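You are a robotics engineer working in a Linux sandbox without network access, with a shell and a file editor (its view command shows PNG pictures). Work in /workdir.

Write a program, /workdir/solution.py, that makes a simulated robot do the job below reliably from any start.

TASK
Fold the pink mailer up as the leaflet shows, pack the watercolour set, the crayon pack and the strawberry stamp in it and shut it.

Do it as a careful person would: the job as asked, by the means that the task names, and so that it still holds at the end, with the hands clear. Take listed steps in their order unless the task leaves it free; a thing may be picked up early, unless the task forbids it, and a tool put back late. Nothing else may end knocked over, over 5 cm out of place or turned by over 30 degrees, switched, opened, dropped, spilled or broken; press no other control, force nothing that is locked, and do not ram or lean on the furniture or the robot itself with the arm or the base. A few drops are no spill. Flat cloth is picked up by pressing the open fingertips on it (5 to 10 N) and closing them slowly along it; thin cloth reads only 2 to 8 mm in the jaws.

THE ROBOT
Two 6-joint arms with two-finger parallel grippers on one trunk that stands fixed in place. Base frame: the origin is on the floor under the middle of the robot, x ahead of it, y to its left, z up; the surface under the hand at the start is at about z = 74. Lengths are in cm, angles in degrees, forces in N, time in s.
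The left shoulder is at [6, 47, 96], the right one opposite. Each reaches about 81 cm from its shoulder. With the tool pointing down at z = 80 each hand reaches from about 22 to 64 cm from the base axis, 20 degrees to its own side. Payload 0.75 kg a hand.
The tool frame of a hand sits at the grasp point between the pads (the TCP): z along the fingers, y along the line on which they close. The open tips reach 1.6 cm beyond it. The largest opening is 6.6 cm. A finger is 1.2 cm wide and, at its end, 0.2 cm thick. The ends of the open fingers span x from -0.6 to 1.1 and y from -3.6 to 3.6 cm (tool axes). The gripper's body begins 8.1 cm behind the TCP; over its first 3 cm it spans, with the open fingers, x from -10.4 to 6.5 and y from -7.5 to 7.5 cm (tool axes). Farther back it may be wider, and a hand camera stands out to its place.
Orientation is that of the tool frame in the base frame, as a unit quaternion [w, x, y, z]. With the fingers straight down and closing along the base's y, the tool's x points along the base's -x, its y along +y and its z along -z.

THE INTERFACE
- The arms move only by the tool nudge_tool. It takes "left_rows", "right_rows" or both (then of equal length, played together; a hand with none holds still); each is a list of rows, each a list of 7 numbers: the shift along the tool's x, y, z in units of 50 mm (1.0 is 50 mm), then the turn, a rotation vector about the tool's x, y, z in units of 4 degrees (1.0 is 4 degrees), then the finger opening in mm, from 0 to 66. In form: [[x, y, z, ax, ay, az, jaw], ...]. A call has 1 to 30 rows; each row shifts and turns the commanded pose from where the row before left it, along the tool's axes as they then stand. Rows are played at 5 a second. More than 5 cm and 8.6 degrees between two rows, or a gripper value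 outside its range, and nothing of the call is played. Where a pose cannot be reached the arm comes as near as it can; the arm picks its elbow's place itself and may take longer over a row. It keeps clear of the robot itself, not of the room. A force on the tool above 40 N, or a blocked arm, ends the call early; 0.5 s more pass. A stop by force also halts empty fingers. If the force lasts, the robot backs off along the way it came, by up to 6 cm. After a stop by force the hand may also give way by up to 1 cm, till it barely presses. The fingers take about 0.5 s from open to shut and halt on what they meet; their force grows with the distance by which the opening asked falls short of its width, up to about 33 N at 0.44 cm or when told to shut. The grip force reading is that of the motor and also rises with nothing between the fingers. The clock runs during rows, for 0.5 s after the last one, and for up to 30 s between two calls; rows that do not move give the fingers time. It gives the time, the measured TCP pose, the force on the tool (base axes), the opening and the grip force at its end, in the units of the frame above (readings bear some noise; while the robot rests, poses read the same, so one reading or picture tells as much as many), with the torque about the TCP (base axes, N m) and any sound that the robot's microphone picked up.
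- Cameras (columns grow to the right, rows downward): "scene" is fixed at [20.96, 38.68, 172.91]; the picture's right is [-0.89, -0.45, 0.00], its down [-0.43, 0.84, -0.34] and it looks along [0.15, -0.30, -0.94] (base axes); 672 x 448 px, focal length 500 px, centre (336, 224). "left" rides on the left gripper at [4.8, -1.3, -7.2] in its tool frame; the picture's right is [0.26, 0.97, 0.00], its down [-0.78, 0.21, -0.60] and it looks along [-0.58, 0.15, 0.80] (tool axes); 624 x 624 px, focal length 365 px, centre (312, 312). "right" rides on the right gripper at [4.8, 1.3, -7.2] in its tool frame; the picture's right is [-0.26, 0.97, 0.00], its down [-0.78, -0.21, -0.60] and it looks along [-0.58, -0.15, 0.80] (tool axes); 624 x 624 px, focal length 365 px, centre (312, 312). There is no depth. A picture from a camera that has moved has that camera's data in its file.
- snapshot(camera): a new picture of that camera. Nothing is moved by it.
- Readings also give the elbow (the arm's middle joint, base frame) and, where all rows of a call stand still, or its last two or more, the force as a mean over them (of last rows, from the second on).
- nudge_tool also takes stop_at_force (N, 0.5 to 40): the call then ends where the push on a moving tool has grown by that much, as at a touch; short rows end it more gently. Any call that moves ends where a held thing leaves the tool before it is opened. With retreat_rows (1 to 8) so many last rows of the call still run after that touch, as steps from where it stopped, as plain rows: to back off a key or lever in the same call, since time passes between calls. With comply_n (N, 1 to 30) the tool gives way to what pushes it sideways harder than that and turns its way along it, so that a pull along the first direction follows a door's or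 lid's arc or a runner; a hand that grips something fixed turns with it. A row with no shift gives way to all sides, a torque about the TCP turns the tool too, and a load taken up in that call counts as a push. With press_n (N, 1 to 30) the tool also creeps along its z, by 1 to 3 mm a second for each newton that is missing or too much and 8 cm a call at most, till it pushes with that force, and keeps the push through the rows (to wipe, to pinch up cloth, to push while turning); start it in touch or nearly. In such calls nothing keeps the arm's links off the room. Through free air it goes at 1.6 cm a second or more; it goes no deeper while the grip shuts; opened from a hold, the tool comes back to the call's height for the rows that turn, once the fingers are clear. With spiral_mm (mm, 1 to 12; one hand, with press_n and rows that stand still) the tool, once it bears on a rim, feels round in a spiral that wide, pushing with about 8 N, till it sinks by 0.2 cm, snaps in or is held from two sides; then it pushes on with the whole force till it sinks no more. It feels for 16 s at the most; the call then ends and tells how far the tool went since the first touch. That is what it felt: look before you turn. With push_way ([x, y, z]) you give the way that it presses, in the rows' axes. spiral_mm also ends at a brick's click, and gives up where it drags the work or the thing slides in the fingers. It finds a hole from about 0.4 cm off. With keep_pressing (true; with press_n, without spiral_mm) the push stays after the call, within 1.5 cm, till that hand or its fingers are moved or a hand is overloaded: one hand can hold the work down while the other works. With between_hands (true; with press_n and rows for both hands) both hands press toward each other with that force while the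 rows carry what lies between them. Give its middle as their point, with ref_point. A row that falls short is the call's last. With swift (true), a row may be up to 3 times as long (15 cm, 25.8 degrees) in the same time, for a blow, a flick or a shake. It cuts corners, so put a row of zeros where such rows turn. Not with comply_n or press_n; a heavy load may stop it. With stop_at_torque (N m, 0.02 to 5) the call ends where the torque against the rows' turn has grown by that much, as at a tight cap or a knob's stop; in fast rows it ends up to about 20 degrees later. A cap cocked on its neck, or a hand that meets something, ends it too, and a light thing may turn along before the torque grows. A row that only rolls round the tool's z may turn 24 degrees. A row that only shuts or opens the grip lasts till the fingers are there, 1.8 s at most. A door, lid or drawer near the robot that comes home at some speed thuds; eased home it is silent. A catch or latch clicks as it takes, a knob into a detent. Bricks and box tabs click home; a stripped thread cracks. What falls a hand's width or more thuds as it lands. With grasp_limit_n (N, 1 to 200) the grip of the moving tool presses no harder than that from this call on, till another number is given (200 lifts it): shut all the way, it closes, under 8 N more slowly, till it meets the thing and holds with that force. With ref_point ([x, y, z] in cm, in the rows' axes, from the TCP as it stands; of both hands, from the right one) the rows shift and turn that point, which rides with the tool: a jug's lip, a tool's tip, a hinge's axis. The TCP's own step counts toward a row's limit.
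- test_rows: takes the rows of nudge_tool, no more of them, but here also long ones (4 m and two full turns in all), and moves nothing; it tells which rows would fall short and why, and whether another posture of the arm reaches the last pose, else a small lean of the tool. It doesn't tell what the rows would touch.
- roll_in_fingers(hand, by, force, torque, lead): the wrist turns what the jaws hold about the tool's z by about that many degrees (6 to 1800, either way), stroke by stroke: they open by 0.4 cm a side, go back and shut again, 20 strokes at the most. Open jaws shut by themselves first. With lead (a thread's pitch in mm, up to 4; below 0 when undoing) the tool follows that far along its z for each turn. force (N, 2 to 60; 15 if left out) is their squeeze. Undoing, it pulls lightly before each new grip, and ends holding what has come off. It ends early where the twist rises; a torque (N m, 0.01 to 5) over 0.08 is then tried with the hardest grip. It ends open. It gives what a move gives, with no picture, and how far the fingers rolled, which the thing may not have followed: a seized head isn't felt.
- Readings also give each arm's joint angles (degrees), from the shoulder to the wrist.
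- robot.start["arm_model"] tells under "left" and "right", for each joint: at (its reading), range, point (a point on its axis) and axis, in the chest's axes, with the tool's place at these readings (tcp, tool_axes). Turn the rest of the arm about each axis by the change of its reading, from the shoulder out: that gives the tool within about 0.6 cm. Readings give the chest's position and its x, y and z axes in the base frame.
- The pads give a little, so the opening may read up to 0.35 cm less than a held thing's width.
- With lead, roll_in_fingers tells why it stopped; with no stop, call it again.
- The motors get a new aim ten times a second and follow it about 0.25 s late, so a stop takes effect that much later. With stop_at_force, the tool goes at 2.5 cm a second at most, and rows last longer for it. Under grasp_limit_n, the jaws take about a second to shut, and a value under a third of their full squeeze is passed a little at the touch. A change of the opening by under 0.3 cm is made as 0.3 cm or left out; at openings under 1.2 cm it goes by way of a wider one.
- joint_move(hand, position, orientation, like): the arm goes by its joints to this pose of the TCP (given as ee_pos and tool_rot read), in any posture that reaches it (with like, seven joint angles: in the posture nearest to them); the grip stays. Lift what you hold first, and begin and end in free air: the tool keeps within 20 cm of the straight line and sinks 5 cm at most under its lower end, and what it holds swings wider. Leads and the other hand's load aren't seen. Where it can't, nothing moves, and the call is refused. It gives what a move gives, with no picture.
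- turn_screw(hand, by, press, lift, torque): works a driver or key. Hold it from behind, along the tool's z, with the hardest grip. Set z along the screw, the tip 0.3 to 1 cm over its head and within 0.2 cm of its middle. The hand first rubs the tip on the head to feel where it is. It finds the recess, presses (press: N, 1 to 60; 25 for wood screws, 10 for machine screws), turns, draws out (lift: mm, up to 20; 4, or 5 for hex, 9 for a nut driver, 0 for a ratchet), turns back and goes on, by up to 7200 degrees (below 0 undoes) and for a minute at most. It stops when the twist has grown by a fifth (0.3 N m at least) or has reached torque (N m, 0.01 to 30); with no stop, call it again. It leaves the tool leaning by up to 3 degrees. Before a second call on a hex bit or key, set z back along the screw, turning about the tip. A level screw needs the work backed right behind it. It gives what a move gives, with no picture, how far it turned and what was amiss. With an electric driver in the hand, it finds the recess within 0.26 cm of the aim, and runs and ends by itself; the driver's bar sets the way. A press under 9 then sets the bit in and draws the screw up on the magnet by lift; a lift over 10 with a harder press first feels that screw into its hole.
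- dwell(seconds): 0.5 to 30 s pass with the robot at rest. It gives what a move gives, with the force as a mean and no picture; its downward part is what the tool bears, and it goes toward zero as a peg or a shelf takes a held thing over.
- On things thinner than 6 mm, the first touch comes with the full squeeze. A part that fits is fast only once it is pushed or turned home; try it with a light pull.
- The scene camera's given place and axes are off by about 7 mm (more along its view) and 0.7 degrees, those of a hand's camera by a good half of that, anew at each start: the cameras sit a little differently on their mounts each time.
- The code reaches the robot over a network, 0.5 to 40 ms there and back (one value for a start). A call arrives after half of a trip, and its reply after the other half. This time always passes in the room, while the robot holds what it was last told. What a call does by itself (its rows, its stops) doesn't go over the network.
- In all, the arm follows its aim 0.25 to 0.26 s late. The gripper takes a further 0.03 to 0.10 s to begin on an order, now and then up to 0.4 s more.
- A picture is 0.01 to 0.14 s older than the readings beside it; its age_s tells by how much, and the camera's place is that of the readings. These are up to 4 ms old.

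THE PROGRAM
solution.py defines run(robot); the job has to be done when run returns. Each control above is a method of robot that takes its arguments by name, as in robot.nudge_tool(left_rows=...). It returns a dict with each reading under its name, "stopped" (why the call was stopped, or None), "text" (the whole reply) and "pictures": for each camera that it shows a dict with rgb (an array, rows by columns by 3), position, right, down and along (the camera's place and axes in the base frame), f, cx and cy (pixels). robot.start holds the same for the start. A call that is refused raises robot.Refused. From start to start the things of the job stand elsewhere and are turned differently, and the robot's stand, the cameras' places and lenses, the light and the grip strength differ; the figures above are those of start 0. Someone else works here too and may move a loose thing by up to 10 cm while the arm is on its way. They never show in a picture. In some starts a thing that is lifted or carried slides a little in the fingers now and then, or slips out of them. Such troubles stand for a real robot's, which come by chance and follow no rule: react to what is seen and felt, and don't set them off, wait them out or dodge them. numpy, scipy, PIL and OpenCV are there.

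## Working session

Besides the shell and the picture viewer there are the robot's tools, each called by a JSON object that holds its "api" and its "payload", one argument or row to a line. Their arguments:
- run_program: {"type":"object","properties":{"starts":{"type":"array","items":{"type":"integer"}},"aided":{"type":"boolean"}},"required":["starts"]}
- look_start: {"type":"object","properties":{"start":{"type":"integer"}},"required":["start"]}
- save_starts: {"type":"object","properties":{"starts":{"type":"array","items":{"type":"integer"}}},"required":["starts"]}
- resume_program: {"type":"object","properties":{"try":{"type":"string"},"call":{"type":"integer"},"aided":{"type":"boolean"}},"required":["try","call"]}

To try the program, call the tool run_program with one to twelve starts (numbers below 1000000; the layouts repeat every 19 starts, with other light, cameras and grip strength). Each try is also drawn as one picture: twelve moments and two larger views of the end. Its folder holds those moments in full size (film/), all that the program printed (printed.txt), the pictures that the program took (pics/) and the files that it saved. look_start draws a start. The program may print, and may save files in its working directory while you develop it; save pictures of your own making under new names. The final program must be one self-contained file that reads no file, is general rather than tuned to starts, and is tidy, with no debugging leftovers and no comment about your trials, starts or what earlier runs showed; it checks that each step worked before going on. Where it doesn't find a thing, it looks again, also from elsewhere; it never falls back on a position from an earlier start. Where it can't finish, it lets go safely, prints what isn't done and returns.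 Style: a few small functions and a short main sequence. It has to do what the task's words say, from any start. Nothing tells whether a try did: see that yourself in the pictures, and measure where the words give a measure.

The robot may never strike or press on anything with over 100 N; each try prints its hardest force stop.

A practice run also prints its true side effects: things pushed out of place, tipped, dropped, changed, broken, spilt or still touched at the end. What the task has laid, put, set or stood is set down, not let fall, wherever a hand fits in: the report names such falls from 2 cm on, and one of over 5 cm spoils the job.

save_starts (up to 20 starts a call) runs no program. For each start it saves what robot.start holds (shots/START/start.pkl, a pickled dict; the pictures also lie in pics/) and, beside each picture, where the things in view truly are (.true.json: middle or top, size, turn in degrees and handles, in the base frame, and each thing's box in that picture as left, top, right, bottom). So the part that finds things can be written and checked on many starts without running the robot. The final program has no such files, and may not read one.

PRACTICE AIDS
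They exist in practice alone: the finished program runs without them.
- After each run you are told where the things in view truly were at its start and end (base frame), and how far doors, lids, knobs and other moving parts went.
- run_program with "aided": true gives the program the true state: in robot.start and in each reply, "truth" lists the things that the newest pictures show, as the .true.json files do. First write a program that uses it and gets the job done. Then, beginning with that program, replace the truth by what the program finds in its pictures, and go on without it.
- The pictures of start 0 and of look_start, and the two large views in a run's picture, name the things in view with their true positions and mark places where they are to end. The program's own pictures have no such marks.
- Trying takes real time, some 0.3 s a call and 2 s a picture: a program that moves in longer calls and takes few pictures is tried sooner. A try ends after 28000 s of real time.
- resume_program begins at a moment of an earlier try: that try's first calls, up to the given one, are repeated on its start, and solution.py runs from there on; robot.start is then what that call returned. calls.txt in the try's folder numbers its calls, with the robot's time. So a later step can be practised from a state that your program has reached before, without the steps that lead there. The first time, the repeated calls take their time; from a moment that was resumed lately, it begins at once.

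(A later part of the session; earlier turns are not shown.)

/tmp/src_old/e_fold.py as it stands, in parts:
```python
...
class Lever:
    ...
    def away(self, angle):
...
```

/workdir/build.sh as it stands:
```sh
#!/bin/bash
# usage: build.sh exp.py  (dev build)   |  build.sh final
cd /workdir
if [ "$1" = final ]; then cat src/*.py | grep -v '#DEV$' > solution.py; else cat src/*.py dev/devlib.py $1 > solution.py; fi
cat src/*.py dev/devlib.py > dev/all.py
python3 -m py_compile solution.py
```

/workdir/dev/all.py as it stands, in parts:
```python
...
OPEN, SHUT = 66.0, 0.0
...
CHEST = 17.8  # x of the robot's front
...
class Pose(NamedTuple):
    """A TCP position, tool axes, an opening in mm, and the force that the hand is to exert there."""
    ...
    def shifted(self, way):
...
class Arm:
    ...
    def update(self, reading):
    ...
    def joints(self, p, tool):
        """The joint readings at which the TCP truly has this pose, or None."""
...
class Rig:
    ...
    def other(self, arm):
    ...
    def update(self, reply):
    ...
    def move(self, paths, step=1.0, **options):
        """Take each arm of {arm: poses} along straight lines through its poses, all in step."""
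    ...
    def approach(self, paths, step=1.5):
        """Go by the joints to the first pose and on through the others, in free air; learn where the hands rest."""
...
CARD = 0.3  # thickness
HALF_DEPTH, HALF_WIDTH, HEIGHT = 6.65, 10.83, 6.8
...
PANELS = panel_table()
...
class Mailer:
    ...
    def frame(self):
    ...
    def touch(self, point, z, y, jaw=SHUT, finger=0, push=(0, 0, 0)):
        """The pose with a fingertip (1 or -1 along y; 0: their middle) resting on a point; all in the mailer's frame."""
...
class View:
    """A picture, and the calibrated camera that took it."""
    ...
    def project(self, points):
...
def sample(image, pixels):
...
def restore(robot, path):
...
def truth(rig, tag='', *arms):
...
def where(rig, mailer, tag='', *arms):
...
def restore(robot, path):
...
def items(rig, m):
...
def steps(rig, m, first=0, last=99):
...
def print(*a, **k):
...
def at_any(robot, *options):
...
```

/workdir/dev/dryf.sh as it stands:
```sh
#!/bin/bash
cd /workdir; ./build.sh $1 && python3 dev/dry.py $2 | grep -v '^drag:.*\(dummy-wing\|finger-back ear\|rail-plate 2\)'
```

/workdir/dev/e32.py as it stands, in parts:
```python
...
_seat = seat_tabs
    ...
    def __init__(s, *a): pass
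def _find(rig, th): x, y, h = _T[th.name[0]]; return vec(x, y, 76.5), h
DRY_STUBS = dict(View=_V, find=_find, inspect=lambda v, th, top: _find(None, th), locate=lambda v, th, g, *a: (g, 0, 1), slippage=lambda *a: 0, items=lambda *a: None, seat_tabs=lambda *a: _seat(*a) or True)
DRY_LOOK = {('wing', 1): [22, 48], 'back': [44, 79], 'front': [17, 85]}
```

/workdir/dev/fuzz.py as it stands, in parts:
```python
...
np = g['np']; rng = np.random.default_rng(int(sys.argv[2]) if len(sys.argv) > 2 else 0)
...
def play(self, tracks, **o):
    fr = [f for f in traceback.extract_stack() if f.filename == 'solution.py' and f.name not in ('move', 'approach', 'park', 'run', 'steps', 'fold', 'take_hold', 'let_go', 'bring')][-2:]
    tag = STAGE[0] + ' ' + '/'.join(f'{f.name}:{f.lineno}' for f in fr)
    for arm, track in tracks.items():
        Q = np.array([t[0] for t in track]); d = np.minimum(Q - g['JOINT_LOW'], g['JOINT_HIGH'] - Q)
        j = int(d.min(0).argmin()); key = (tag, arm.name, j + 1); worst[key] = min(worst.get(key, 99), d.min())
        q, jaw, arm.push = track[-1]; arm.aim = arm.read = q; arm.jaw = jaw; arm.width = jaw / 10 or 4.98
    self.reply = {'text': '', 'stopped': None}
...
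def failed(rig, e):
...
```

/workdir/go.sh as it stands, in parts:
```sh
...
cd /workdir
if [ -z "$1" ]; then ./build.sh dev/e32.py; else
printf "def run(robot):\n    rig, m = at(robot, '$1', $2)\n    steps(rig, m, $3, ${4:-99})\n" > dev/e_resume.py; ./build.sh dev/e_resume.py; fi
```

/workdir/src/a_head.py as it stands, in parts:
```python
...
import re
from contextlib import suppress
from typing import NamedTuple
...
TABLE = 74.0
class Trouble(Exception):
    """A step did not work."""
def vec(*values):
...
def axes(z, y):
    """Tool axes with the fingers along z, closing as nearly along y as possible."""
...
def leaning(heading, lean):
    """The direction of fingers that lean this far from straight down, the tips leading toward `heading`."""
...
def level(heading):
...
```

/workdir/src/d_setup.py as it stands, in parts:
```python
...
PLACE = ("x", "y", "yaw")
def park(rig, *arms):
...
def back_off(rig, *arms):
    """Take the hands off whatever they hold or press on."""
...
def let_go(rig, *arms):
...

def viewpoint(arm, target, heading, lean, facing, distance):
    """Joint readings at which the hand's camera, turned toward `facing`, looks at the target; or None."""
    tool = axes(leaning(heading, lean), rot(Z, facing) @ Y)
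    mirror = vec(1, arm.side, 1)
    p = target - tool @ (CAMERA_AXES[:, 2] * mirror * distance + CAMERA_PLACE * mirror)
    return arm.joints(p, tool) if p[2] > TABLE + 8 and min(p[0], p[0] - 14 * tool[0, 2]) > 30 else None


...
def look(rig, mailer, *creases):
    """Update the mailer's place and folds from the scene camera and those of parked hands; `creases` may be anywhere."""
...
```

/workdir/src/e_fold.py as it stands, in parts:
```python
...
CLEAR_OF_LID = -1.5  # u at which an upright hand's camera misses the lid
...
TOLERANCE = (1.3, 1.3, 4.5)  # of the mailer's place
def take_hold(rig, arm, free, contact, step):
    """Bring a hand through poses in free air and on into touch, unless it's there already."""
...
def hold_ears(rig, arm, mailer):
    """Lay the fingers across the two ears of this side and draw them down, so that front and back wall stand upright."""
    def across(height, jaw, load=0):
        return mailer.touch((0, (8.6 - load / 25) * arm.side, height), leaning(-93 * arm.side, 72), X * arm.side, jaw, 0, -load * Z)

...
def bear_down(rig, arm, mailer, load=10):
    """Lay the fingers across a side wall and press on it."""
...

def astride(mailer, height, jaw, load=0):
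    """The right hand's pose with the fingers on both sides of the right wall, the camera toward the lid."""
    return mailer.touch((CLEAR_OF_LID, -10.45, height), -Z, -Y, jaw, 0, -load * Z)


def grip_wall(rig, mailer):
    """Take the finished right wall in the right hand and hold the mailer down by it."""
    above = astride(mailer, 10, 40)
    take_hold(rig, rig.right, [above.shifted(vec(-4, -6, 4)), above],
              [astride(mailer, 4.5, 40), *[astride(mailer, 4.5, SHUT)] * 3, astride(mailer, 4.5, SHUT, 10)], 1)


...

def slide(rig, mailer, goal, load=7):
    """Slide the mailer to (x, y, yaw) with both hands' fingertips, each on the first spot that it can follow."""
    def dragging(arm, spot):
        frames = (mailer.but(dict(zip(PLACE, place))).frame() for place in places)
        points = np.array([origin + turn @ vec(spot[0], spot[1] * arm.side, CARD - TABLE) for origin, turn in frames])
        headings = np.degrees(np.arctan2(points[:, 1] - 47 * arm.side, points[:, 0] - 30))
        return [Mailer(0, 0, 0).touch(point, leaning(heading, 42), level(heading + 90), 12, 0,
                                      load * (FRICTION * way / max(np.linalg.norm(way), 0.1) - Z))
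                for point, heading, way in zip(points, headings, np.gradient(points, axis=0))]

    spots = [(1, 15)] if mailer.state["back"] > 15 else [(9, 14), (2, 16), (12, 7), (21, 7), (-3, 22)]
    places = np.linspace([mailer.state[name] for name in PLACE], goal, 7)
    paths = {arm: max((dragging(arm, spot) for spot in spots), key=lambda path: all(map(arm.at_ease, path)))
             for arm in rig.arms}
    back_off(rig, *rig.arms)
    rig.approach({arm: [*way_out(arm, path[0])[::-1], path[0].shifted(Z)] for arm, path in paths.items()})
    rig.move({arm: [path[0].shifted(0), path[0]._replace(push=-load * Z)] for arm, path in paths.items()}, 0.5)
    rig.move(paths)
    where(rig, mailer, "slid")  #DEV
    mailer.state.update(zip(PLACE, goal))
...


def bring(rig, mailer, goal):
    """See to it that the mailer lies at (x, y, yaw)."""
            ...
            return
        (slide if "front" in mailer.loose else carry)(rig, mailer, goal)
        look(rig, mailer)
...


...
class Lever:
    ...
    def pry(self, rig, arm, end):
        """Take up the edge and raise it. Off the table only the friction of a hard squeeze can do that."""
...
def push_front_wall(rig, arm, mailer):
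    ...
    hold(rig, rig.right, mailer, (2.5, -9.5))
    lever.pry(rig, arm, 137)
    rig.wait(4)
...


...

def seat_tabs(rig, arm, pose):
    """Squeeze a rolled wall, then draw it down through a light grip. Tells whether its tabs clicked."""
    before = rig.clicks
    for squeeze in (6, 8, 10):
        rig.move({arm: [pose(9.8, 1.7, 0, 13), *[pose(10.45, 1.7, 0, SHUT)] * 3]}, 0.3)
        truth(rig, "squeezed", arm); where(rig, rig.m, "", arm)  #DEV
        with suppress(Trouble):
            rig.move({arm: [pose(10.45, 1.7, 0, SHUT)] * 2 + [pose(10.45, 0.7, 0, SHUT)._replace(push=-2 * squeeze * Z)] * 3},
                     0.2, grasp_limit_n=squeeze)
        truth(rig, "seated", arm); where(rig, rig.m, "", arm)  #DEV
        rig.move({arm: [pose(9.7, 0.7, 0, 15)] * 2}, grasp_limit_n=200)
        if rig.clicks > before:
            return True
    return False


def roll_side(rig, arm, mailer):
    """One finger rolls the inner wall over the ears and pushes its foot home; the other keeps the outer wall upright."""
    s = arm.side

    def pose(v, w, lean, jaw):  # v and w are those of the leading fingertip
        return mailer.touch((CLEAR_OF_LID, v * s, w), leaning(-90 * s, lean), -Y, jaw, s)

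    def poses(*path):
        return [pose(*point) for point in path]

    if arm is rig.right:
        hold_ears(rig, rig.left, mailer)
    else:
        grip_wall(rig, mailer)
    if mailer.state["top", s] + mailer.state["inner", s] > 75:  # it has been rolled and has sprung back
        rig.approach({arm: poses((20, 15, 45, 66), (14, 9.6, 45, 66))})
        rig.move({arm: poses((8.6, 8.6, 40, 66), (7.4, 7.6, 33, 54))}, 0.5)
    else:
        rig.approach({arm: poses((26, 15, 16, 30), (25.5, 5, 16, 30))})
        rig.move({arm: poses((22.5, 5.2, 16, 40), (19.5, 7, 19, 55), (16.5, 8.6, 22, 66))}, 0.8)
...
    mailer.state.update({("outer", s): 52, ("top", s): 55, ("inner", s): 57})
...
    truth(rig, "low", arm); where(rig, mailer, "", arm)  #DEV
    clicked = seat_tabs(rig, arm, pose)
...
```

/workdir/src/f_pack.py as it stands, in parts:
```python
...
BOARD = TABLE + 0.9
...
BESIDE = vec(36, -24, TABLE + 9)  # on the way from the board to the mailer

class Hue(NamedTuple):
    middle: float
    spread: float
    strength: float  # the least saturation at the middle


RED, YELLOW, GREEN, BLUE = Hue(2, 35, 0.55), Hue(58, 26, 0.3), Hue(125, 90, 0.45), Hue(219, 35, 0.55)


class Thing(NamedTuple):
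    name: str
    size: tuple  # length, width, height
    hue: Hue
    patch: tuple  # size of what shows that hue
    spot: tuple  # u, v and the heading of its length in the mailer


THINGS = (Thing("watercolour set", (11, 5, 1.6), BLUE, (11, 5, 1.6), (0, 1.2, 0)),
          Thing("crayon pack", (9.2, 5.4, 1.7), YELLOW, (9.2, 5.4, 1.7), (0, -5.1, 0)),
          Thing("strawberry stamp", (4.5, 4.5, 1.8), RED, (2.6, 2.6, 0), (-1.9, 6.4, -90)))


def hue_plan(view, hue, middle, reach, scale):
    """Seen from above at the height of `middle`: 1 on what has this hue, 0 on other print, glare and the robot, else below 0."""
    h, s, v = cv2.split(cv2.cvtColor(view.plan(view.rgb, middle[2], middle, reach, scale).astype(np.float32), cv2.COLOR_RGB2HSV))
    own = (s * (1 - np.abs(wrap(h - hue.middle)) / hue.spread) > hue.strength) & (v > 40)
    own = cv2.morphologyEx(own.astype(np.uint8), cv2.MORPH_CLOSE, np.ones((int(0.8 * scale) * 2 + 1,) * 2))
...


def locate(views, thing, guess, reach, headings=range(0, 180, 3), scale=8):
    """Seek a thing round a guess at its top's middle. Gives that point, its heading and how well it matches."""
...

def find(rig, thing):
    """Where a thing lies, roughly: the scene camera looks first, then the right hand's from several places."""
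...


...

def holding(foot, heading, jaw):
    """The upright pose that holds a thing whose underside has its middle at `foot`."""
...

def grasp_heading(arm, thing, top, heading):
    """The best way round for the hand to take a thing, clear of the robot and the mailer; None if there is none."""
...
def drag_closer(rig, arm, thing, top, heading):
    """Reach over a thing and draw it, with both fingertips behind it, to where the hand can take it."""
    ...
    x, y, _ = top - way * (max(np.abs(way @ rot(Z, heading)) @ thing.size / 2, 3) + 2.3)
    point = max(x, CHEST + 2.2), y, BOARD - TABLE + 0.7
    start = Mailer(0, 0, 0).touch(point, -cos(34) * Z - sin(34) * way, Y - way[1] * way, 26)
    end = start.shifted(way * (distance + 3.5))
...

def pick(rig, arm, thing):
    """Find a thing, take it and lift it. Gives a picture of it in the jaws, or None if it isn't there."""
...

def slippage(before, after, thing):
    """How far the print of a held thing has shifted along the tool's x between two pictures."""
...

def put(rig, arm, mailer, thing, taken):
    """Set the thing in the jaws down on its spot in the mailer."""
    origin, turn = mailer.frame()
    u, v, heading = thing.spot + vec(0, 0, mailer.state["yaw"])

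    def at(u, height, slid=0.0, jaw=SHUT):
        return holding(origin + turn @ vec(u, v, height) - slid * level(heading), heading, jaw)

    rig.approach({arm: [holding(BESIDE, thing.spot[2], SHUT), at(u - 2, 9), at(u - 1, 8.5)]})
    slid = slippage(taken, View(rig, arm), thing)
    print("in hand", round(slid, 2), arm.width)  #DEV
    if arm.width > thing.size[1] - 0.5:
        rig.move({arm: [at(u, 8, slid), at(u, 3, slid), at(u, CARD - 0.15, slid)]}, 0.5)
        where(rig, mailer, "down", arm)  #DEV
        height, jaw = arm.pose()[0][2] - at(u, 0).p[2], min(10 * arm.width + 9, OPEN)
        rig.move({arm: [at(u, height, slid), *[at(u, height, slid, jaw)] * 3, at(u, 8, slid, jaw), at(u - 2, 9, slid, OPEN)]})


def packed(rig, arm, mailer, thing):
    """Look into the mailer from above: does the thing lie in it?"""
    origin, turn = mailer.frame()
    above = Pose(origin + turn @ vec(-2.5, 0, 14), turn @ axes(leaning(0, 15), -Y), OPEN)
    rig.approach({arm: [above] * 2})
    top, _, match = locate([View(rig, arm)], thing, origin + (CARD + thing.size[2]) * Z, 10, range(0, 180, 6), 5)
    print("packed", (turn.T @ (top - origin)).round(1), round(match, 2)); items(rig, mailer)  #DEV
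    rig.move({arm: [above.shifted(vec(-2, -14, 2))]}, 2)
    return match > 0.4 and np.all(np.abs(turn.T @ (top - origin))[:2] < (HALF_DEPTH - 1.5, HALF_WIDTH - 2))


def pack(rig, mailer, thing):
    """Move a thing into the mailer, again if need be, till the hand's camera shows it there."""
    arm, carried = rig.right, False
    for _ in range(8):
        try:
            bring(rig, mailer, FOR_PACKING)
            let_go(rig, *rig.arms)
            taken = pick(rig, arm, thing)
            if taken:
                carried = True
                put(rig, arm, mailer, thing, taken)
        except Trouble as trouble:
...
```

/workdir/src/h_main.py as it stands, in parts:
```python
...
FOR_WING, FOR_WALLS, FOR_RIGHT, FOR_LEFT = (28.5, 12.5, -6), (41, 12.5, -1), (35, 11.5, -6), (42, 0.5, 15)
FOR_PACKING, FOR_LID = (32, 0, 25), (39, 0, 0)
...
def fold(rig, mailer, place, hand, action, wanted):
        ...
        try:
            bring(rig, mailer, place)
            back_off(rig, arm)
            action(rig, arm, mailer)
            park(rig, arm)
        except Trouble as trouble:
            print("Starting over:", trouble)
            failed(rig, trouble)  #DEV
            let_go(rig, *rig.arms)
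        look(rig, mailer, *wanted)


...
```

View /tmp/v.png

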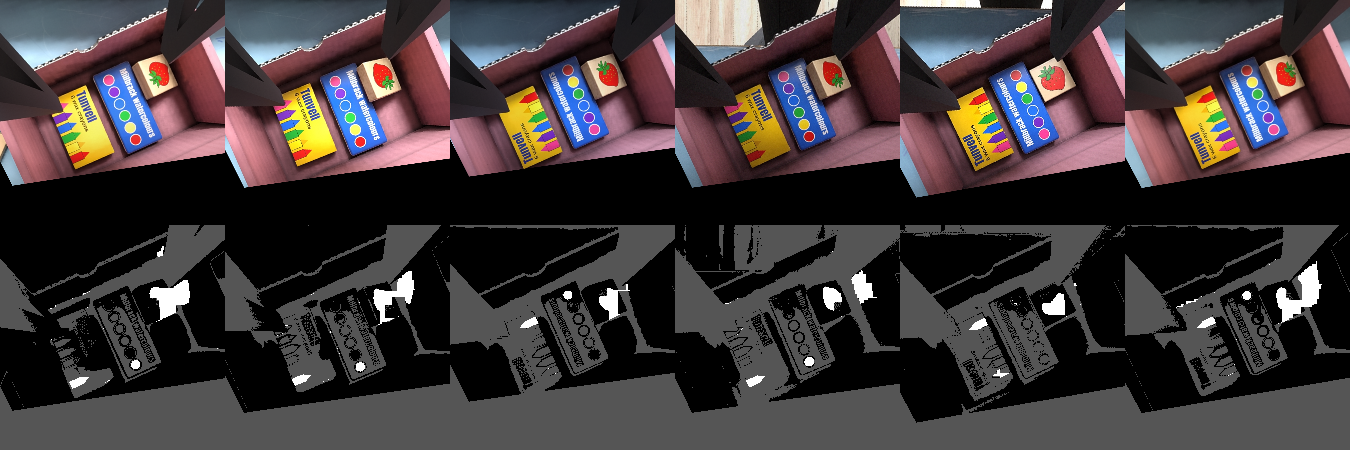

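```bash
cd /workdir; python3 - <<'E'
def sub(path, old, new):
    s = open(path).read(); assert s.count(old) == 1, (path, old, s.count(old)); open(path, 'w').write(s.replace(old, new))
def between(path, a, b, new):
    s = open(path).read(); i = s.index(a); j = s.index(b, i) if b else len(s); open(path, 'w').write(s[:i] + new + s[j:])
P = 'src/f_pack.py'
between(P, 'class Hue', 'def hue_plan', '''class Hue(NamedTuple):
    middle: float
    spread: float
    strength: float  # the least saturation at the middle
    glow: float = 40  # the least brightness


class Thing(NamedTuple):
    name: str
    size: tuple  # length, width, height
    hue: Hue
    patch: tuple  # size of what shows that hue
    spot: tuple  # u, v and the heading of its length in the mailer
    aside: float = 0  # lowered this far to the left of its spot, it nudges its neighbour to the wall


RED, YELLOW, GREEN, BLUE = Hue(2, 35, 0.55, 105), Hue(58, 26, 0.3), Hue(125, 90, 0.45), Hue(219, 35, 0.55)
THINGS = (Thing("watercolour set", (11, 5, 1.6), BLUE, (11, 5, 1.6), (0, -4.1, 0)),
          Thing("crayon pack", (9.2, 5.4, 1.7), YELLOW, (9.2, 5.4, 1.7), (0, -0.2, 0), 3),
          Thing("strawberry stamp", (4.5, 4.5, 1.8), RED, (2.6, 2.6, 0), (-1.9, 6.2, -90)))


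''')
sub(P, "> hue.strength) & (v > 40)", "> hue.strength) & (v > hue.glow)")
between(P, 'def find(', 'def holding(', '''def inside(mailer, point):
    origin, turn = mailer.frame()
    return np.all(np.abs(turn.T @ (point - origin))[:2] < (HALF_DEPTH, HALF_WIDTH))


def find(rig, arm, mailer, thing):
    """Where a thing lies outside the mailer, roughly: the scene camera looks first, then the hand's from several places."""
    for place in (None, (34, -24), (34, -40), (48, -32), (46, -22)):
        if place:
            rig.approach({arm: [Pose(vec(*place, 104), axes(leaning(0, 25), Y), OPEN)] * 2})
        top, heading, match = locate([View(rig, place and arm)], thing, vec(42, -15, BOARD + thing.size[2]), 40,
                                     range(0, 180, 10), 3)
        print("find", thing.name, top.round(1), heading, round(match, 2))  #DEV
        if match > 0.28 and not inside(mailer, top):
            return top, heading
    raise Trouble(f"the {thing.name} isn't in view")


def inspect(rig, arm, thing, guess, turned):
    """From close by: the middle of the thing's top and its heading."""
    views = []
    for height, aside in ((14, -1), (7, 2), (11, 5)):
        rig.approach({arm: [holding(guess + (height - thing.size[2]) * Z + aside * level(turned), turned, OPEN)] * 2})
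        views.append(View(rig, arm))
        top, heading, match = locate(views[-2:], thing, guess, 4) if len(views) > 1 else (guess, 0, 0)
        if match: print("inspect", top.round(2), heading, round(match, 2))  #DEV
        if match > 0.65:
            break
    if match < 0.4:
        raise Trouble(f"the {thing.name} isn't where it seemed to be")
    if thing.hue == RED:  # the berry is printed off the middle and askew; its leaves tell how
        berry, leaves = (np.argwhere(hue_plan(views[-1], hue, top, 2.5, 10) > 0.5) / 10 - 2.5 for hue in (RED, GREEN))
        if min(len(berry), len(leaves)) > 30:
            way = leaves.mean(0) - berry.mean(0)
            top, heading = top + vec(*berry.mean(0) + 0.28 * way, 0), np.degrees(np.arctan2(way[1], way[0])) - 109
    beside = top + np.outer((-1, 1), level(heading + 90)) * (thing.size[1] / 2 + 0.9) - thing.size[2] * Z
    red, _, blue = (sample(views[-1].rgb[..., i], views[-1].project(beside)) for i in range(3))
    return vec(*top[:2], (TABLE if np.all(blue > red) else BOARD) + thing.size[2]), heading


''')
sub(P, '''    point = max(x, CHEST + 2.2), y, BOARD - TABLE + 0.7
''', '''    short = max(CHEST + 2.2 - x, 0)  # where the robot's front leaves no room behind it, the tips bear on its top
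    point = x + short, y, BOARD - TABLE + np.interp(short, (0, 1.2), (0.7, thing.size[2] - 0.45))
''')
between(P, 'def pick(', 'def slippage(', '''def pick(rig, arm, mailer, thing):
    """Find a thing, take it and lift it. Gives a picture of it in the jaws, or None if it had to be drawn closer first."""
    top, heading = find(rig, arm, mailer, thing)
    turned = grasp_heading(arm, thing, top, heading)
    if turned is not None:
        top, heading = inspect(rig, arm, thing, top, turned)
        turned = grasp_heading(arm, thing, top, heading)
    if turned is None:
        return drag_closer(rig, arm, thing, top, heading)
    grip = holding(top - thing.size[2] * Z, turned, OPEN)
    rig.approach({arm: [grip.shifted(7 * Z), grip.shifted(2.5 * Z)]})
    rig.move({arm: [grip]}, 0.5)
    where(rig, rig.m, "around", arm)  #DEV
    rig.move({arm: [grip._replace(jaw=SHUT)] * 3})
    print("width", arm.width)  #DEV
    if abs(arm.width - thing.size[1]) > 0.5:
        raise Trouble(f"the fingers missed the {thing.name}")
    taken = View(rig, arm)
    rig.move({arm: [grip._replace(jaw=SHUT).shifted(8 * Z)]})
    return taken


''')
between(P, 'def put(', None, '''def put(rig, arm, mailer, thing, taken):
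    """Set the thing in the jaws down on its spot in the mailer."""
    origin, turn = mailer.frame()
    u, v, heading = thing.spot + vec(0, 0, mailer.state["yaw"])
    slid = 0

    def at(height, jaw=SHUT, aside=0, nearer=0):
        return holding(origin + turn @ vec(u - nearer, v + aside, height) - slid * level(heading), heading, jaw)

    rig.approach({arm: [holding(BESIDE, thing.spot[2], SHUT), at(9, nearer=2), at(8.5, SHUT, thing.aside, 1)]})
    slid = slippage(taken, View(rig, arm), thing)
    print("in hand", round(slid, 2), arm.width)  #DEV
    if arm.width < thing.size[1] - 0.5:
        raise Trouble(f"the {thing.name} has slipped out")
    rig.move({arm: [at(8, SHUT, thing.aside), at(0.7, SHUT, thing.aside), at(0.7), at(CARD - 0.15)]}, 0.5)
    where(rig, mailer, "down", arm)  #DEV
    height, jaw = arm.pose()[0][2] - at(0).p[2], min(10 * arm.width + 9, OPEN)
    rig.move({arm: [at(height), *[at(height, jaw)] * 3, at(8, jaw), at(9, OPEN, nearer=2)]})


def packed(rig, arm, mailer, thing):
    """Look into the mailer from above: does the thing lie in it?"""
    origin, turn = mailer.frame()
    above = Pose(origin + turn @ vec(-2.5, 0, 14), turn @ axes(leaning(0, 15), -Y), OPEN)
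    rig.approach({arm: [above] * 2})
    top, _, match = locate([View(rig, arm)], thing, origin + (CARD + thing.size[2]) * Z, 10, range(0, 180, 6), 5)
    print("packed", (turn.T @ (top - origin)).round(1), round(match, 2)); items(rig, mailer)  #DEV
    rig.move({arm: [above.shifted(vec(-2, -14, 2))]}, 2)
    return match > 0.35 and inside(mailer, top)


def pack(rig, mailer, thing):
    """Move a thing into the mailer, again if need be, till the hand's camera shows it there."""
    arm, carried, done = rig.right, False, False
    for _ in range(8):
        with attempt(rig):
            bring(rig, mailer, FOR_PACKING)
            let_go(rig, *rig.arms)
            taken = pick(rig, arm, mailer, thing)
            if taken:
                carried = True
                put(rig, arm, mailer, thing, taken)
        with attempt(rig):
            done = carried and packed(rig, arm, mailer, thing)
            park(rig, arm)
        look(rig, mailer)
        if done:
            return
    raise Trouble(f"the {thing.name} can't be packed")
''')
sub('src/a_head.py', 'from contextlib import suppress', 'from contextlib import contextmanager, suppress')
sub('src/d_setup.py', '''def viewpoint(''', '''@contextmanager
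def attempt(rig):
    """Where the steps within run into trouble, say so and take both hands away."""
    try:
        yield
    except Trouble as trouble:
        print("Starting over:", trouble)
        failed(rig, trouble)  #DEV
        let_go(rig, *rig.arms)


def viewpoint(''')
sub('src/h_main.py', '''        try:
            bring(rig, mailer, place)
            back_off(rig, arm)
            action(rig, arm, mailer)
            park(rig, arm)
        except Trouble as trouble:
            print("Starting over:", trouble)
            failed(rig, trouble)  #DEV
            let_go(rig, *rig.arms)
''', '''        with attempt(rig):
            bring(rig, mailer, place)
            back_off(rig, arm)
            action(rig, arm, mailer)
            park(rig, arm)
''')
F = 'src/e_fold.py'
between(F, 'def astride(', 'def slide(', '''def astride(arm, mailer, height, jaw, load=0):
    """The pose with the fingers on both sides of a wall: the right hand's on the right wall, the left's on the front wall."""
    spot, across = ((CLEAR_OF_LID, -10.45), -Y) if arm.side < 0 else ((-7, 4.5), -X)
    return mailer.touch((*spot, height), -Z, across, jaw, 0, -load * Z)


def grip_wall(rig, arm, mailer):
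    """Take a wall in the hand and hold the mailer down by it."""
    above, around = astride(arm, mailer, 10, 40), astride(arm, mailer, 4.5, 40)
    take_hold(rig, arm, [above.shifted(vec(-4, -6, 4) if arm.side < 0 else 4 * Y + 4 * Z), above],
              [around, *[around._replace(jaw=SHUT)] * 3, astride(arm, mailer, 4.5, SHUT, 10 if arm.side < 0 else 3)], 1)


def carry(rig, mailer, goal):
    """Slide the mailer to (x, y, yaw) by its right wall or, where that is unfinished or out of reach, by its front wall."""
    by_right = "front" not in mailer.loose and rig.right.joints(*astride(rig.right, mailer, 11, 40)[:2]) is not None
    arm = rig.right if by_right else rig.left
    let_go(rig, rig.other(arm))
    grip_wall(rig, arm, mailer)
    rig.move({arm: [astride(arm, mailer, 4.5, SHUT, 3)]})
    mailer.state.update(zip(PLACE, goal))
    rig.move({arm: [astride(arm, mailer, 4.5, SHUT, load) for load in (3, 10 if by_right else 3)]})
    if not by_right:
        let_go(rig, arm)


''')
sub(F, '''        (slide if "front" in mailer.loose else carry)(rig, mailer, goal)''', '''        (slide if mailer.state["outer", -1] < 15 else carry)(rig, mailer, goal)''')
s = open(F).read().replace('grip_wall(rig, mailer)', 'grip_wall(rig, rig.right, mailer)'); open(F, 'w').write(s)
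sub(F, 'lever.pry(rig, arm, 137)', 'lever.pry(rig, arm, 143)')
sub(F, 'mailer.touch((0, (8.6 - load / 25)', 'mailer.touch((-0.15, (8.6 - load / 25)')
between(F, 'def seat_tabs(', None, '''def seat_tabs(rig, arm, pose):
    """Squeeze a rolled wall, then draw it down through a light grip, till its tabs click."""
    heard = rig.clicks
    for squeeze in (6, 4, 8):
        rig.move({arm: [pose(9.8, 1.7, 0, 13), *[pose(10.45, 1.7, 0, SHUT)] * 3]}, 0.3)
        truth(rig, "squeezed", arm); where(rig, rig.m, "", arm)  #DEV
        with suppress(Trouble):
            rig.move({arm: [pose(10.45, 1.7, 0, SHUT)] * 2 + [pose(10.45, 0.7, 0, SHUT)._replace(push=-2 * squeeze * Z)] * 3},
                     0.2, grasp_limit_n=squeeze)
        truth(rig, "seated", arm); where(rig, rig.m, "", arm)  #DEV
        rig.move({arm: [pose(9.7, 0.7, 0, 15)] * 2}, grasp_limit_n=200)
        if rig.clicks > heard:
            return


def roll_over(rig, arm, mailer):
    """One finger rolls the inner wall over the ears and pushes its foot home; the other keeps the outer wall upright."""
    s = arm.side

    def pose(v, w, lean, jaw):  # v and w are those of the leading fingertip
        return mailer.touch((CLEAR_OF_LID, v * s, w), leaning(-90 * s, lean), -Y, jaw, s)

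    def poses(*path):
        return [pose(*point) for point in path]

    if mailer.state["top", s] + mailer.state["inner", s] > 75:  # it has been rolled and has sprung back
        rig.approach({arm: poses((20, 15, 28, 66), (14, 8.6, 28, 66))})
        rig.move({arm: poses((9, 8.4, 28, 66), (7.2, 8, 26, 56))}, 0.5)
    else:
        rig.approach({arm: poses((26, 15, 16, 30), (25.5, 5, 16, 30))})
        rig.move({arm: poses((22.5, 5.2, 16, 40), (19.5, 7, 19, 55), (16.5, 8.6, 22, 66))}, 0.8)
        if globals().get("VERBOSE"): truth(rig, "up", None); where(rig, mailer, "")  #DEV
        rig.move({arm: poses((13, 9.6, 26, 66), (10.3, 9.7, 26, 66), (8.8, 9.2, 24, 60), (7.8, 8, 20, 50))}, 0.5)
    if globals().get("VERBOSE"): truth(rig, "over", None); where(rig, mailer, "")  #DEV
    rig.move({arm: poses((7.6, 6.6, 15, 42), (7.7, 5.2, 10, 37), (7.8, 4, 5, 35), (7.4, 1.3, 0, 38))}, 0.5)
    mailer.state.update({("outer", s): 52, ("top", s): 45, ("inner", s): 65})
    truth(rig, "low", arm); where(rig, mailer, "", arm)  #DEV
    seat_tabs(rig, arm, pose)
    rig.move({arm: poses((7.3, 1.6, 3, 42), (7.3, 3.6, 10, 46), (6.8, 6, 22, 58), (7, 8.8, 26, 66), (9, 12, 26, 66))}, 0.7)


def roll_side(rig, arm, mailer):
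    """Make a side wall; it holds once its tabs have clicked."""
    s, heard = arm.side, rig.clicks
    if arm is rig.right:
        hold_ears(rig, rig.left, mailer)
    else:
        grip_wall(rig, rig.right, mailer)
    if globals().get("VERBOSE"): truth(rig, "held", None); where(rig, mailer, "")  #DEV
    if mailer.state["outer", s] > 80:  # its tabs stick halfway
        bear_down(rig, arm, mailer, 14)
        back_off(rig, arm)
    if rig.clicks == heard:
        roll_over(rig, arm, mailer)
    if rig.clicks > heard:
        locked = {"front": 88, "back": 88, **{(name, s): 90 for name in ("outer", "top", "inner", "front ear", "back ear")}}
        mailer.state.update({**locked, ("tabs", s): 2})
        mailer.loose = [name for name in mailer.loose if name not in locked]
        bear_down(rig, arm, mailer, 14)
    back_off(rig, arm)
''')
sub('dev/e32.py', "def _find(rig, th):", "def _find(rig, arm, m, th):")
sub('dev/e32.py', "inspect=lambda v, th, top: _find(None, th)", "inspect=lambda rig, arm, th, top, t: _find(None, None, None, th)")
sub('dev/e32.py', "seat_tabs=lambda *a: _seat(*a) or True", "seat_tabs=lambda rig, *a: (_seat(rig, *a), setattr(rig, 'clicks', rig.clicks + 2))")
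E
sed -i 's/jaw \/ 10 or 4.98/jaw \/ 10 or 4.98/' dev/fuzz.py; ./go.sh; python3 dev/fuzz.py 12 | cut -c1-200
cat > dev/e41.py <<'E'
def run(robot):
    import itertools
    rig, m = restore(robot, '/workdir/runs/017_start5/ck_ready.pkl')
    park(rig, *rig.arms); NOTES.clear()
    m.state.update({'front': 78, 'back': 72, 'lid': 6, **{(k, s): 84 for k in ('front ear', 'back ear') for s in (1, -1)}})
    for d in itertools.product((-1, 1), repeat=3):
        m.state.update(zip(PLACE, FOR_RIGHT + vec(*d) * TOLERANCE)); m.state.update({('outer', -1): 52, ('top', -1): 45, ('inner', -1): 65})
        print('==', 'redo')
        try: roll_over(rig, rig.right, m)
        except Trouble as e: NOTES[str(e), str(d)] = {}
        let_go(rig, *rig.arms)
    for place in ((36.5, 18.6, -11), (30, 5, 10), (42, 15, -20), (35, 21, 15)):
        m.state.update(zip(PLACE, place)); print('==', f'carry{place}')
        try: carry(rig, m, FOR_RIGHT)
        except Trouble as e: NOTES[str(e), str(place)] = {}
    m.state.update({k: 90 for k in PANELS if k not in ('base', 'lid', 'tuck', ('wing', 1), ('wing', -1))}); m.loose = []
    for place in ((41, 15, 29), (35, 10, 25)):
        m.state.update(zip(PLACE, place)); print('==', f'carry{place}')
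        try: carry(rig, m, FOR_PACKING)
        except Trouble as e: NOTES[str(e), str(place)] = {}
        let_go(rig, *rig.arms)
E
dev/dryf.sh dev/e41.py 1.0 | cut -c1-200
```

```text
dry ok; least margin (4, 'carry(41, 15, 29) carry:800/grip_wall:791', 'left', 6, array([ 50.,  20., 103.,  -1.,  58., 167.]))
redo roll_over:1033 r dummy-plate 2.0
redo roll_over:1034 r dummy-plate 1.9
redo roll_over:1041 r dummy-plate 1.7; finger-inner R 0.0; finger-front ear R 0.2
redo roll_over:1044/seat_tabs:1011 r dummy-plate 1.6; finger-front ear R 0.1; finger-inner R 0.0
redo roll_over:1044/seat_tabs:1014 r dummy-plate 1.6; finger-inner R 0.0; cam-inner R 0.9
redo roll_over:1044/seat_tabs:1017 r cam-inner R 0.9; dummy-plate 1.6; finger-inner R 0.0; finger-front ear R 0.0
redo roll_over:1045 r dummy-plate 1.2; finger-inner R 0.1
carry(30, 5, 10) carry:800/grip_wall:791 l finger-plate 0.6; cam-plate 1.9; rail-plate 1.7; dummy-plate 1.7
carry(30, 5, 10) carry:801 l rail-plate 1.7; cam-plate 1.9; dummy-plate 1.7; finger-plate 2.2
carry(30, 5, 10) carry:803 l rail-plate 1.7; cam-plate 2.4; dummy-plate 1.9
carry(35, 21, 15) carry:800/grip_wall:791 l rail-plate 2.2
carry(35, 21, 15) carry:801 l rail-plate 2.2
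carry(35, 21, 15) carry:803 l rail-plate 2.3
carry(41, 15, 29) carry:800/grip_wall:791 SWEEP l tip-wing L 1.4; finger-tuck 0.0; tip-lid 1.4; tip-tuck 0.7; finger-lid 2.0; rail-tuck 0.0; finger-wing L 2.3; dummy-tuck 1.9
the left hand can't reach [30.5 12.4 80.1] (41, 15, 29) 
carry(41, 15, 29) back_off:661 l rail-wing L 0.0; cam-lid 0.0; cam-wing L 0.0; dummy-wing L 0.4; wrist-wing L 0.0; finger-wing L 0.2; cam-tuck 0.1
carry(35, 10, 25) carry:800/grip_wall:791 r cam-lid 0.6; cam-tuck 0.3; cam-wing R 0.7
carry(35, 10, 25) carry:801 r cam-lid 0.8; cam-wing R 0.8
carry(35, 10, 25) carry:803 r rail-lid 0.0; rail-wing R 0.0; cam-lid 0.0; wrist-lid 0.4; wrist-tuck 0.0; finger-lid 0.0; forearm-tuck 0.2; cam-wing R 0.0; wrist-wing R 0.6
carry(35, 10, 25) back_off:661 r cam-lid 0.6; cam-wing R 0.6; cam-tuck 0.0
```

```bash
cd /workdir; sed -i 's/else ((-7, 4.5), -X)/else ((-7, 4.5), X)/' src/e_fold.py; dev/dryf.sh dev/e41.py 1.0 | grep -v '^redo' | cut -c1-200
cat > dev/e42.py <<'E'
VERBOSE = True
def run(robot):
    rig, m, first, last = at_any(robot, ('086_start14', 254, 9, 10), ('086_start2', 245, 9, 10), ('086_start4', 231, 9, 10))
    steps(rig, m, first, last)
E
./build.sh dev/e42.py
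```

```text
dry ok; least margin (7, 'redo roll_over:1041', 'right', 2, array([  60.,   61.,   45.,    3.,   72., -116.]))
carry(30, 5, 10) carry:800/grip_wall:791 l finger-plate 0.6; cam-plate 0.6; rail-plate 1.7
carry(30, 5, 10) carry:801 l rail-plate 1.7; cam-plate 0.6; finger-plate 2.2
carry(30, 5, 10) carry:803 l rail-plate 1.7; cam-plate 1.3
carry(35, 21, 15) carry:800/grip_wall:791 l rail-plate 2.3
carry(35, 21, 15) carry:801 l rail-plate 2.3
carry(35, 21, 15) carry:803 l rail-plate 2.4
carry(41, 15, 29) carry:800/grip_wall:791 SWEEP l tip-wing L 0.1; finger-tuck 0.5; tip-lid 1.2; tip-tuck 0.9; rail-tuck 0.1; dummy-tuck 1.1; finger-lid 1.3; finger-wing L 1.7
carry(41, 15, 29) carry:803 l rail-lid 0.0; rail-wing L 0.0; cam-wing L 0.0; dummy-lid 0.0; dummy-tuck 0.5; dummy-wing L 0.1; wrist-lid 0.4; wrist-tuck 0.1; wrist-wing L 0.3; finger-wing L 0.0; forear
carry(41, 15, 29) carry:805/back_off:661 l rail-plate 1.7; cam-plate 0.7; finger-plate 0.5
carry(41, 15, 29) carry:805 SWEEP l tip-wing L 0.4; dummy-tuck 1.1
carry(35, 10, 25) carry:800/grip_wall:791 r cam-lid 0.6; cam-tuck 0.3; cam-wing R 0.7
carry(35, 10, 25) carry:801 r cam-lid 0.8; cam-wing R 0.8
carry(35, 10, 25) carry:803 r rail-lid 0.0; rail-wing R 0.0; cam-lid 0.0; wrist-lid 0.4; wrist-tuck 0.0; finger-lid 0.0; forearm-tuck 0.2; cam-wing R 0.0; wrist-wing R 0.6
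carry(35, 10, 25) back_off:661 r cam-lid 0.6; cam-wing R 0.6; cam-tuck 0.0
```

{"api": "resume_program", "payload": {
  "try": "086_start14",
  "call": 254,
  "aided": true
}}

```text
start 14: the program ran to its end; ended at 967 s after 131 calls; force stops 1, the hardest at 43 N; side effects: prize left back ear is still touched; picture: runs/087_start14/film.png
truly, at the start (base frame, cm): pink mailer middle [29.1, 3.0, 74.1], turned -109.0 degrees; watercolour set middle [39.3, -29.3, 75.7], turned -90.0 degrees; pink mailer inside top [29.5, 2.9, 74.3], turned -109.0 degrees; crayon pack middle [30.5, -29.6, 75.7], turned -85.0 degrees; strawberry stamp middle [48.1, -29.0, 75.8], turned -83.0 degrees; pink mailer back wall middle [38.6, -0.3, 74.1], turned to -0.0 degrees (shut 90.0, open 0.0); pink mailer right outer wall middle [24.4, -10.5, 74.1], turned to 0.0 degrees (shut 90.0, open 0.0); pink mailer front wall middle [19.7, 6.3, 74.1], turned to 0.0 degrees (shut 90.0, open 0.0); pink mailer right back ear middle [34.0, -13.0, 74.1], turned to 0.0 degrees (shut 90.0, open 0.0); pink mailer right wall top middle [23.2, -14.0, 74.1], turned to 0.0 degrees (shut 90.0, open 0.0); prize board middle [39.3, -29.3, 74.4], turned -88.0 degrees; pink mailer right inner wall middle [21.9, -17.5, 74.1], turned to 0.0 degrees (shut 90.0, open 0.0); pink mailer left outer wall middle [33.8, 16.4, 74.1], turned to 0.0 degrees (shut 90.0, open 0.0); pink mailer lid middle [47.9, -3.6, 74.1], turned to 0.0 degrees (shut 90.0, open 0.0); pink mailer left back ear middle [43.0, 12.4, 74.1], turned to 0.0 degrees (shut 90.0, open 0.0); pink mailer right lid wing middle [44.0, -15.2, 74.1], turned to 0.0 degrees (shut 90.0, open 0.0)
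truly, at the end (base frame, cm): pink mailer middle [34.6, 10.4, 74.3], turned -95.0 degrees; watercolour set middle [39.3, -29.3, 75.7], turned -90.0 degrees; pink mailer inside top [35.0, 10.4, 74.4], turned -95.0 degrees; crayon pack middle [30.5, -29.6, 75.7], turned -85.0 degrees; strawberry stamp middle [48.1, -29.0, 75.8], turned -83.0 degrees; pink mailer left back ear middle [39.4, 21.8, 77.3], turned to 65.6 degrees (shut 90.0, open 0.0); pink mailer left front ear middle [31.5, 21.6, 77.7], turned to 82.0 degrees (shut 90.0, open 0.0); pink mailer left outer wall middle [35.8, 24.6, 74.1], turned to 0.6 degrees (shut 90.0, open 0.0); pink mailer left lid wing middle [42.4, 22.1, 87.5], turned to -2.3 degrees (shut 90.0, open 0.0); pink mailer left wall top middle [36.2, 28.3, 74.2], turned to 0.4 degrees (shut 90.0, open 0.0); pink mailer back wall middle [41.1, 9.8, 77.7], turned to 92.0 degrees (shut 90.0, open 0.0); pink mailer front wall middle [27.6, 11.0, 77.6], turned to 84.1 degrees (shut 90.0, open 0.0); pink mailer left inner wall middle [36.5, 32.0, 74.2], turned to 0.1 degrees (shut 90.0, open 0.0); pink mailer lid middle [41.2, 9.9, 87.5], turned to -3.8 degrees (shut 90.0, open 0.0); pink mailer tuck flap middle [41.5, 10.0, 97.1], turned to 0.0 degrees (shut 90.0, open 0.0); pink mailer right back ear middle [37.1, -0.4, 77.5], turned to 88.5 degrees (shut 90.0, open 0.0)
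truly, parts that move: pink mailer back wall turns from 90 (shut) to 0 (open) degrees: -0 at the start, -0.1 to 92 on the way, 92 at the end; pink mailer right outer wall turns from 90 (shut) to 0 (open) degrees: 0 at the start, -1 to 90.4 on the way, 51.6 at the end; pink mailer front wall turns from 90 (shut) to 0 (open) degrees: 0 at the start, 0 to 143.1 on the way, 84.1 at the end; pink mailer right back ear turns from 90 (shut) to 0 (open) degrees: 0 at the start, -3 to 139.6 on the way, 88.5 at the end; pink mailer right wall top turns from 90 (shut) to 0 (open) degrees: 0 at the start, -0.9 to 73.2 on the way, 38.9 at the end; pink mailer right inner wall turns from 90 (shut) to 0 (open) degrees: 0 at the start, 0 to 122.1 on the way, 73.2 at the end; pink mailer left outer wall turns from 90 (shut) to 0 (open) degrees: 0 at the start, -0.1 to 2.5 on the way, 0.6 at the end; pink mailer lid turns from 90 (shut) to 0 (open) degrees: 0 at the start, -4.1 to 22.9 on the way, -3.8 at the end
```

{"api": "resume_program", "payload": {
  "try": "086_start2",
  "call": 245,
  "aided": true
}}

```text
start 2: the program ran to its end; ended at 729 s after 15 calls; force stops 1, the hardest at 44 N; side effects: none; picture: runs/088_start2/film.png
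truly, at the start (base frame, cm): pink mailer middle [32.1, 14.5, 74.1], turned -81.0 degrees; watercolour set middle [49.9, -26.8, 75.7], turned -75.0 degrees; pink mailer inside top [32.5, 14.5, 74.3], turned -81.0 degrees; crayon pack middle [41.5, -29.5, 75.7], turned -70.0 degrees; strawberry stamp middle [58.3, -24.2, 75.8], turned -68.0 degrees; pink mailer right inner wall middle [35.4, -6.9, 74.1], turned to 0.0 degrees (shut 90.0, open 0.0); pink mailer right outer wall middle [34.3, 0.4, 74.1], turned to 0.0 degrees (shut 90.0, open 0.0); pink mailer back wall middle [42.1, 16.0, 74.1], turned to -0.0 degrees (shut 90.0, open 0.0); prize board middle [49.9, -26.8, 74.4], turned -73.0 degrees; pink mailer right back ear middle [44.0, 2.6, 74.1], turned to 0.0 degrees (shut 90.0, open 0.0); pink mailer front wall middle [22.2, 13.0, 74.1], turned to 0.0 degrees (shut 90.0, open 0.0); pink mailer right wall top middle [34.8, -3.3, 74.1], turned to 0.0 degrees (shut 90.0, open 0.0); pink mailer right front ear middle [24.4, -0.4, 74.1], turned to -0.0 degrees (shut 90.0, open 0.0); pink mailer left outer wall middle [30.0, 28.6, 74.1], turned to 0.0 degrees (shut 90.0, open 0.0); pink mailer lid middle [51.9, 17.5, 74.1], turned to 0.0 degrees (shut 90.0, open 0.0); pink mailer right lid wing middle [53.8, 5.4, 74.1], turned to 0.0 degrees (shut 90.0, open 0.0)
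truly, at the end (base frame, cm): pink mailer middle [35.4, 11.6, 74.2], turned -95.0 degrees; watercolour set middle [49.9, -26.8, 75.7], turned -75.0 degrees; pink mailer inside top [35.8, 11.6, 74.3], turned -95.0 degrees; crayon pack middle [41.5, -29.5, 75.7], turned -70.0 degrees; strawberry stamp middle [58.3, -24.2, 75.8], turned -68.0 degrees; pink mailer left lid wing middle [43.0, 23.3, 87.5], turned to -1.4 degrees (shut 90.0, open 0.0); pink mailer left inner wall middle [37.3, 33.2, 74.2], turned to -0.1 degrees (shut 90.0, open 0.0); pink mailer tuck flap middle [41.2, 11.1, 96.9], turned to 0.1 degrees (shut 90.0, open 0.0); pink mailer left wall top middle [37.0, 29.5, 74.2], turned to 0.8 degrees (shut 90.0, open 0.0); pink mailer left back ear middle [40.1, 22.2, 77.5], turned to 80.9 degrees (shut 90.0, open 0.0); pink mailer left front ear middle [32.6, 22.8, 77.5], turned to 82.0 degrees (shut 90.0, open 0.0); pink mailer left outer wall middle [36.7, 25.8, 74.2], turned to 0.2 degrees (shut 90.0, open 0.0); prize board middle [49.9, -26.8, 74.4], turned -73.0 degrees; pink mailer lid middle [41.8, 11.0, 87.4], turned to 5.6 degrees (shut 90.0, open 0.0); pink mailer back wall middle [42.1, 11.0, 77.6], turned to 88.0 degrees (shut 90.0, open 0.0); pink mailer front wall middle [28.6, 12.2, 77.5], turned to 87.9 degrees (shut 90.0, open 0.0)
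truly, parts that move: pink mailer right inner wall turns from 90 (shut) to 0 (open) degrees: 0 at the start, 0 to 111.4 on the way, 85.3 at the end; pink mailer right outer wall turns from 90 (shut) to 0 (open) degrees: 0 at the start, -1.4 to 90.4 on the way, 89.6 at the end; pink mailer back wall turns from 90 (shut) to 0 (open) degrees: -0 at the start, -0.1 to 88.2 on the way, 88 at the end; pink mailer right back ear turns from 90 (shut) to 0 (open) degrees: 0 at the start, -4 to 142.4 on the way, 89.6 at the end; pink mailer front wall turns from 90 (shut) to 0 (open) degrees: 0 at the start, 0 to 145.7 on the way, 87.9 at the end; pink mailer right wall top turns from 90 (shut) to 0 (open) degrees: 0 at the start, -0.9 to 95 on the way, 94.9 at the end; pink mailer right front ear turns from 90 (shut) to 0 (open) degrees: -0 at the start, -25.3 to 141.5 on the way, 89.6 at the end; pink mailer left outer wall turns from 90 (shut) to 0 (open) degrees: 0 at the start, -0.1 to 1.6 on the way, 0.2 at the end
```

{"api": "resume_program", "payload": {
  "try": "086_start4",
  "call": 231,
  "aided": true
}}

```text
start 4: the program ran to its end; ended at 732 s after 29 calls; force stops 0; side effects: none; picture: runs/089_start4/film.png
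truly, at the start (base frame, cm): pink mailer middle [29.6, 2.8, 74.2], turned -62.0 degrees; watercolour set middle [38.8, -34.3, 75.7], turned -1.0 degrees; pink mailer inside top [29.9, 3.0, 74.3], turned -62.0 degrees; crayon pack middle [39.0, -43.1, 75.8], turned 4.0 degrees; strawberry stamp middle [38.6, -25.5, 75.8], turned 6.0 degrees; pink mailer front wall middle [20.7, -2.0, 74.1], turned to 0.0 degrees (shut 90.0, open 0.0); pink mailer right outer wall middle [36.4, -9.7, 74.2], turned to 0.0 degrees (shut 90.0, open 0.0); pink mailer back wall middle [38.4, 7.6, 74.2], turned to -0.0 degrees (shut 90.0, open 0.0); pink mailer right front ear middle [27.3, -13.8, 74.1], turned to -0.0 degrees (shut 90.0, open 0.0); pink mailer right wall top middle [38.1, -13.0, 74.2], turned to -0.0 degrees (shut 90.0, open 0.0); prize board middle [38.8, -34.3, 74.5], turned 1.0 degrees; pink mailer right back ear middle [44.7, -4.3, 74.2], turned to -0.0 degrees (shut 90.0, open 0.0); pink mailer left outer wall middle [22.8, 15.3, 74.2], turned to -0.0 degrees (shut 90.0, open 0.0); pink mailer right inner wall middle [39.9, -16.2, 74.2], turned to -0.0 degrees (shut 90.0, open 0.0); pink mailer left back ear middle [31.9, 19.4, 74.2], turned to 0.0 degrees (shut 90.0, open 0.0); pink mailer left wall top middle [21.0, 18.6, 74.2], turned to -0.0 degrees (shut 90.0, open 0.0)
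truly, at the end (base frame, cm): pink mailer middle [35.4, 11.7, 74.1], turned -95.0 degrees; watercolour set middle [38.5, -34.3, 75.7], turned 0.0 degrees; pink mailer inside top [35.8, 11.7, 74.3], turned -95.0 degrees; crayon pack middle [38.9, -43.1, 75.7], turned 5.0 degrees; strawberry stamp middle [38.1, -25.5, 75.8], turned 7.0 degrees; pink mailer left lid wing middle [42.6, 23.3, 87.5], turned to -2.3 degrees (shut 90.0, open 0.0); pink mailer left inner wall middle [37.4, 33.3, 74.2], turned to -0.1 degrees (shut 90.0, open 0.0); prize board middle [38.5, -34.3, 74.4], turned 2.0 degrees; pink mailer tuck flap middle [40.3, 11.2, 96.9], turned to 0.1 degrees (shut 90.0, open 0.0); pink mailer left wall top middle [37.0, 29.6, 74.2], turned to 0.6 degrees (shut 90.0, open 0.0); pink mailer left back ear middle [40.1, 22.3, 77.5], turned to 81.1 degrees (shut 90.0, open 0.0); pink mailer left front ear middle [32.8, 22.9, 77.4], turned to 81.0 degrees (shut 90.0, open 0.0); pink mailer left outer wall middle [36.7, 25.9, 74.2], turned to 0.2 degrees (shut 90.0, open 0.0); pink mailer lid middle [41.4, 11.1, 87.4], turned to 8.0 degrees (shut 90.0, open 0.0); pink mailer back wall middle [42.1, 11.1, 77.6], turned to 88.7 degrees (shut 90.0, open 0.0); pink mailer front wall middle [28.8, 12.3, 77.5], turned to 90.7 degrees (shut 90.0, open 0.0)
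truly, parts that move: pink mailer front wall turns from 90 (shut) to 0 (open) degrees: 0 at the start, 0 to 144.5 on the way, 90.7 at the end; pink mailer right outer wall turns from 90 (shut) to 0 (open) degrees: 0 at the start, -3.7 to 90.4 on the way, 89.5 at the end; pink mailer back wall turns from 90 (shut) to 0 (open) degrees: -0 at the start, -0 to 89.1 on the way, 88.7 at the end; pink mailer right front ear turns from 90 (shut) to 0 (open) degrees: -0 at the start, -22 to 140.2 on the way, 89.6 at the end; pink mailer right wall top turns from 90 (shut) to 0 (open) degrees: -0 at the start, -0.9 to 98 on the way, 89.6 at the end; pink mailer right back ear turns from 90 (shut) to 0 (open) degrees: -0 at the start, -2.6 to 140.2 on the way, 89.6 at the end; pink mailer left outer wall turns from 90 (shut) to 0 (open) degrees: -0 at the start, -0 to 1.2 on the way, 0.2 at the end; pink mailer right inner wall turns from 90 (shut) to 0 (open) degrees: -0 at the start, -0 to 109.7 on the way, 88.5 at the end
```

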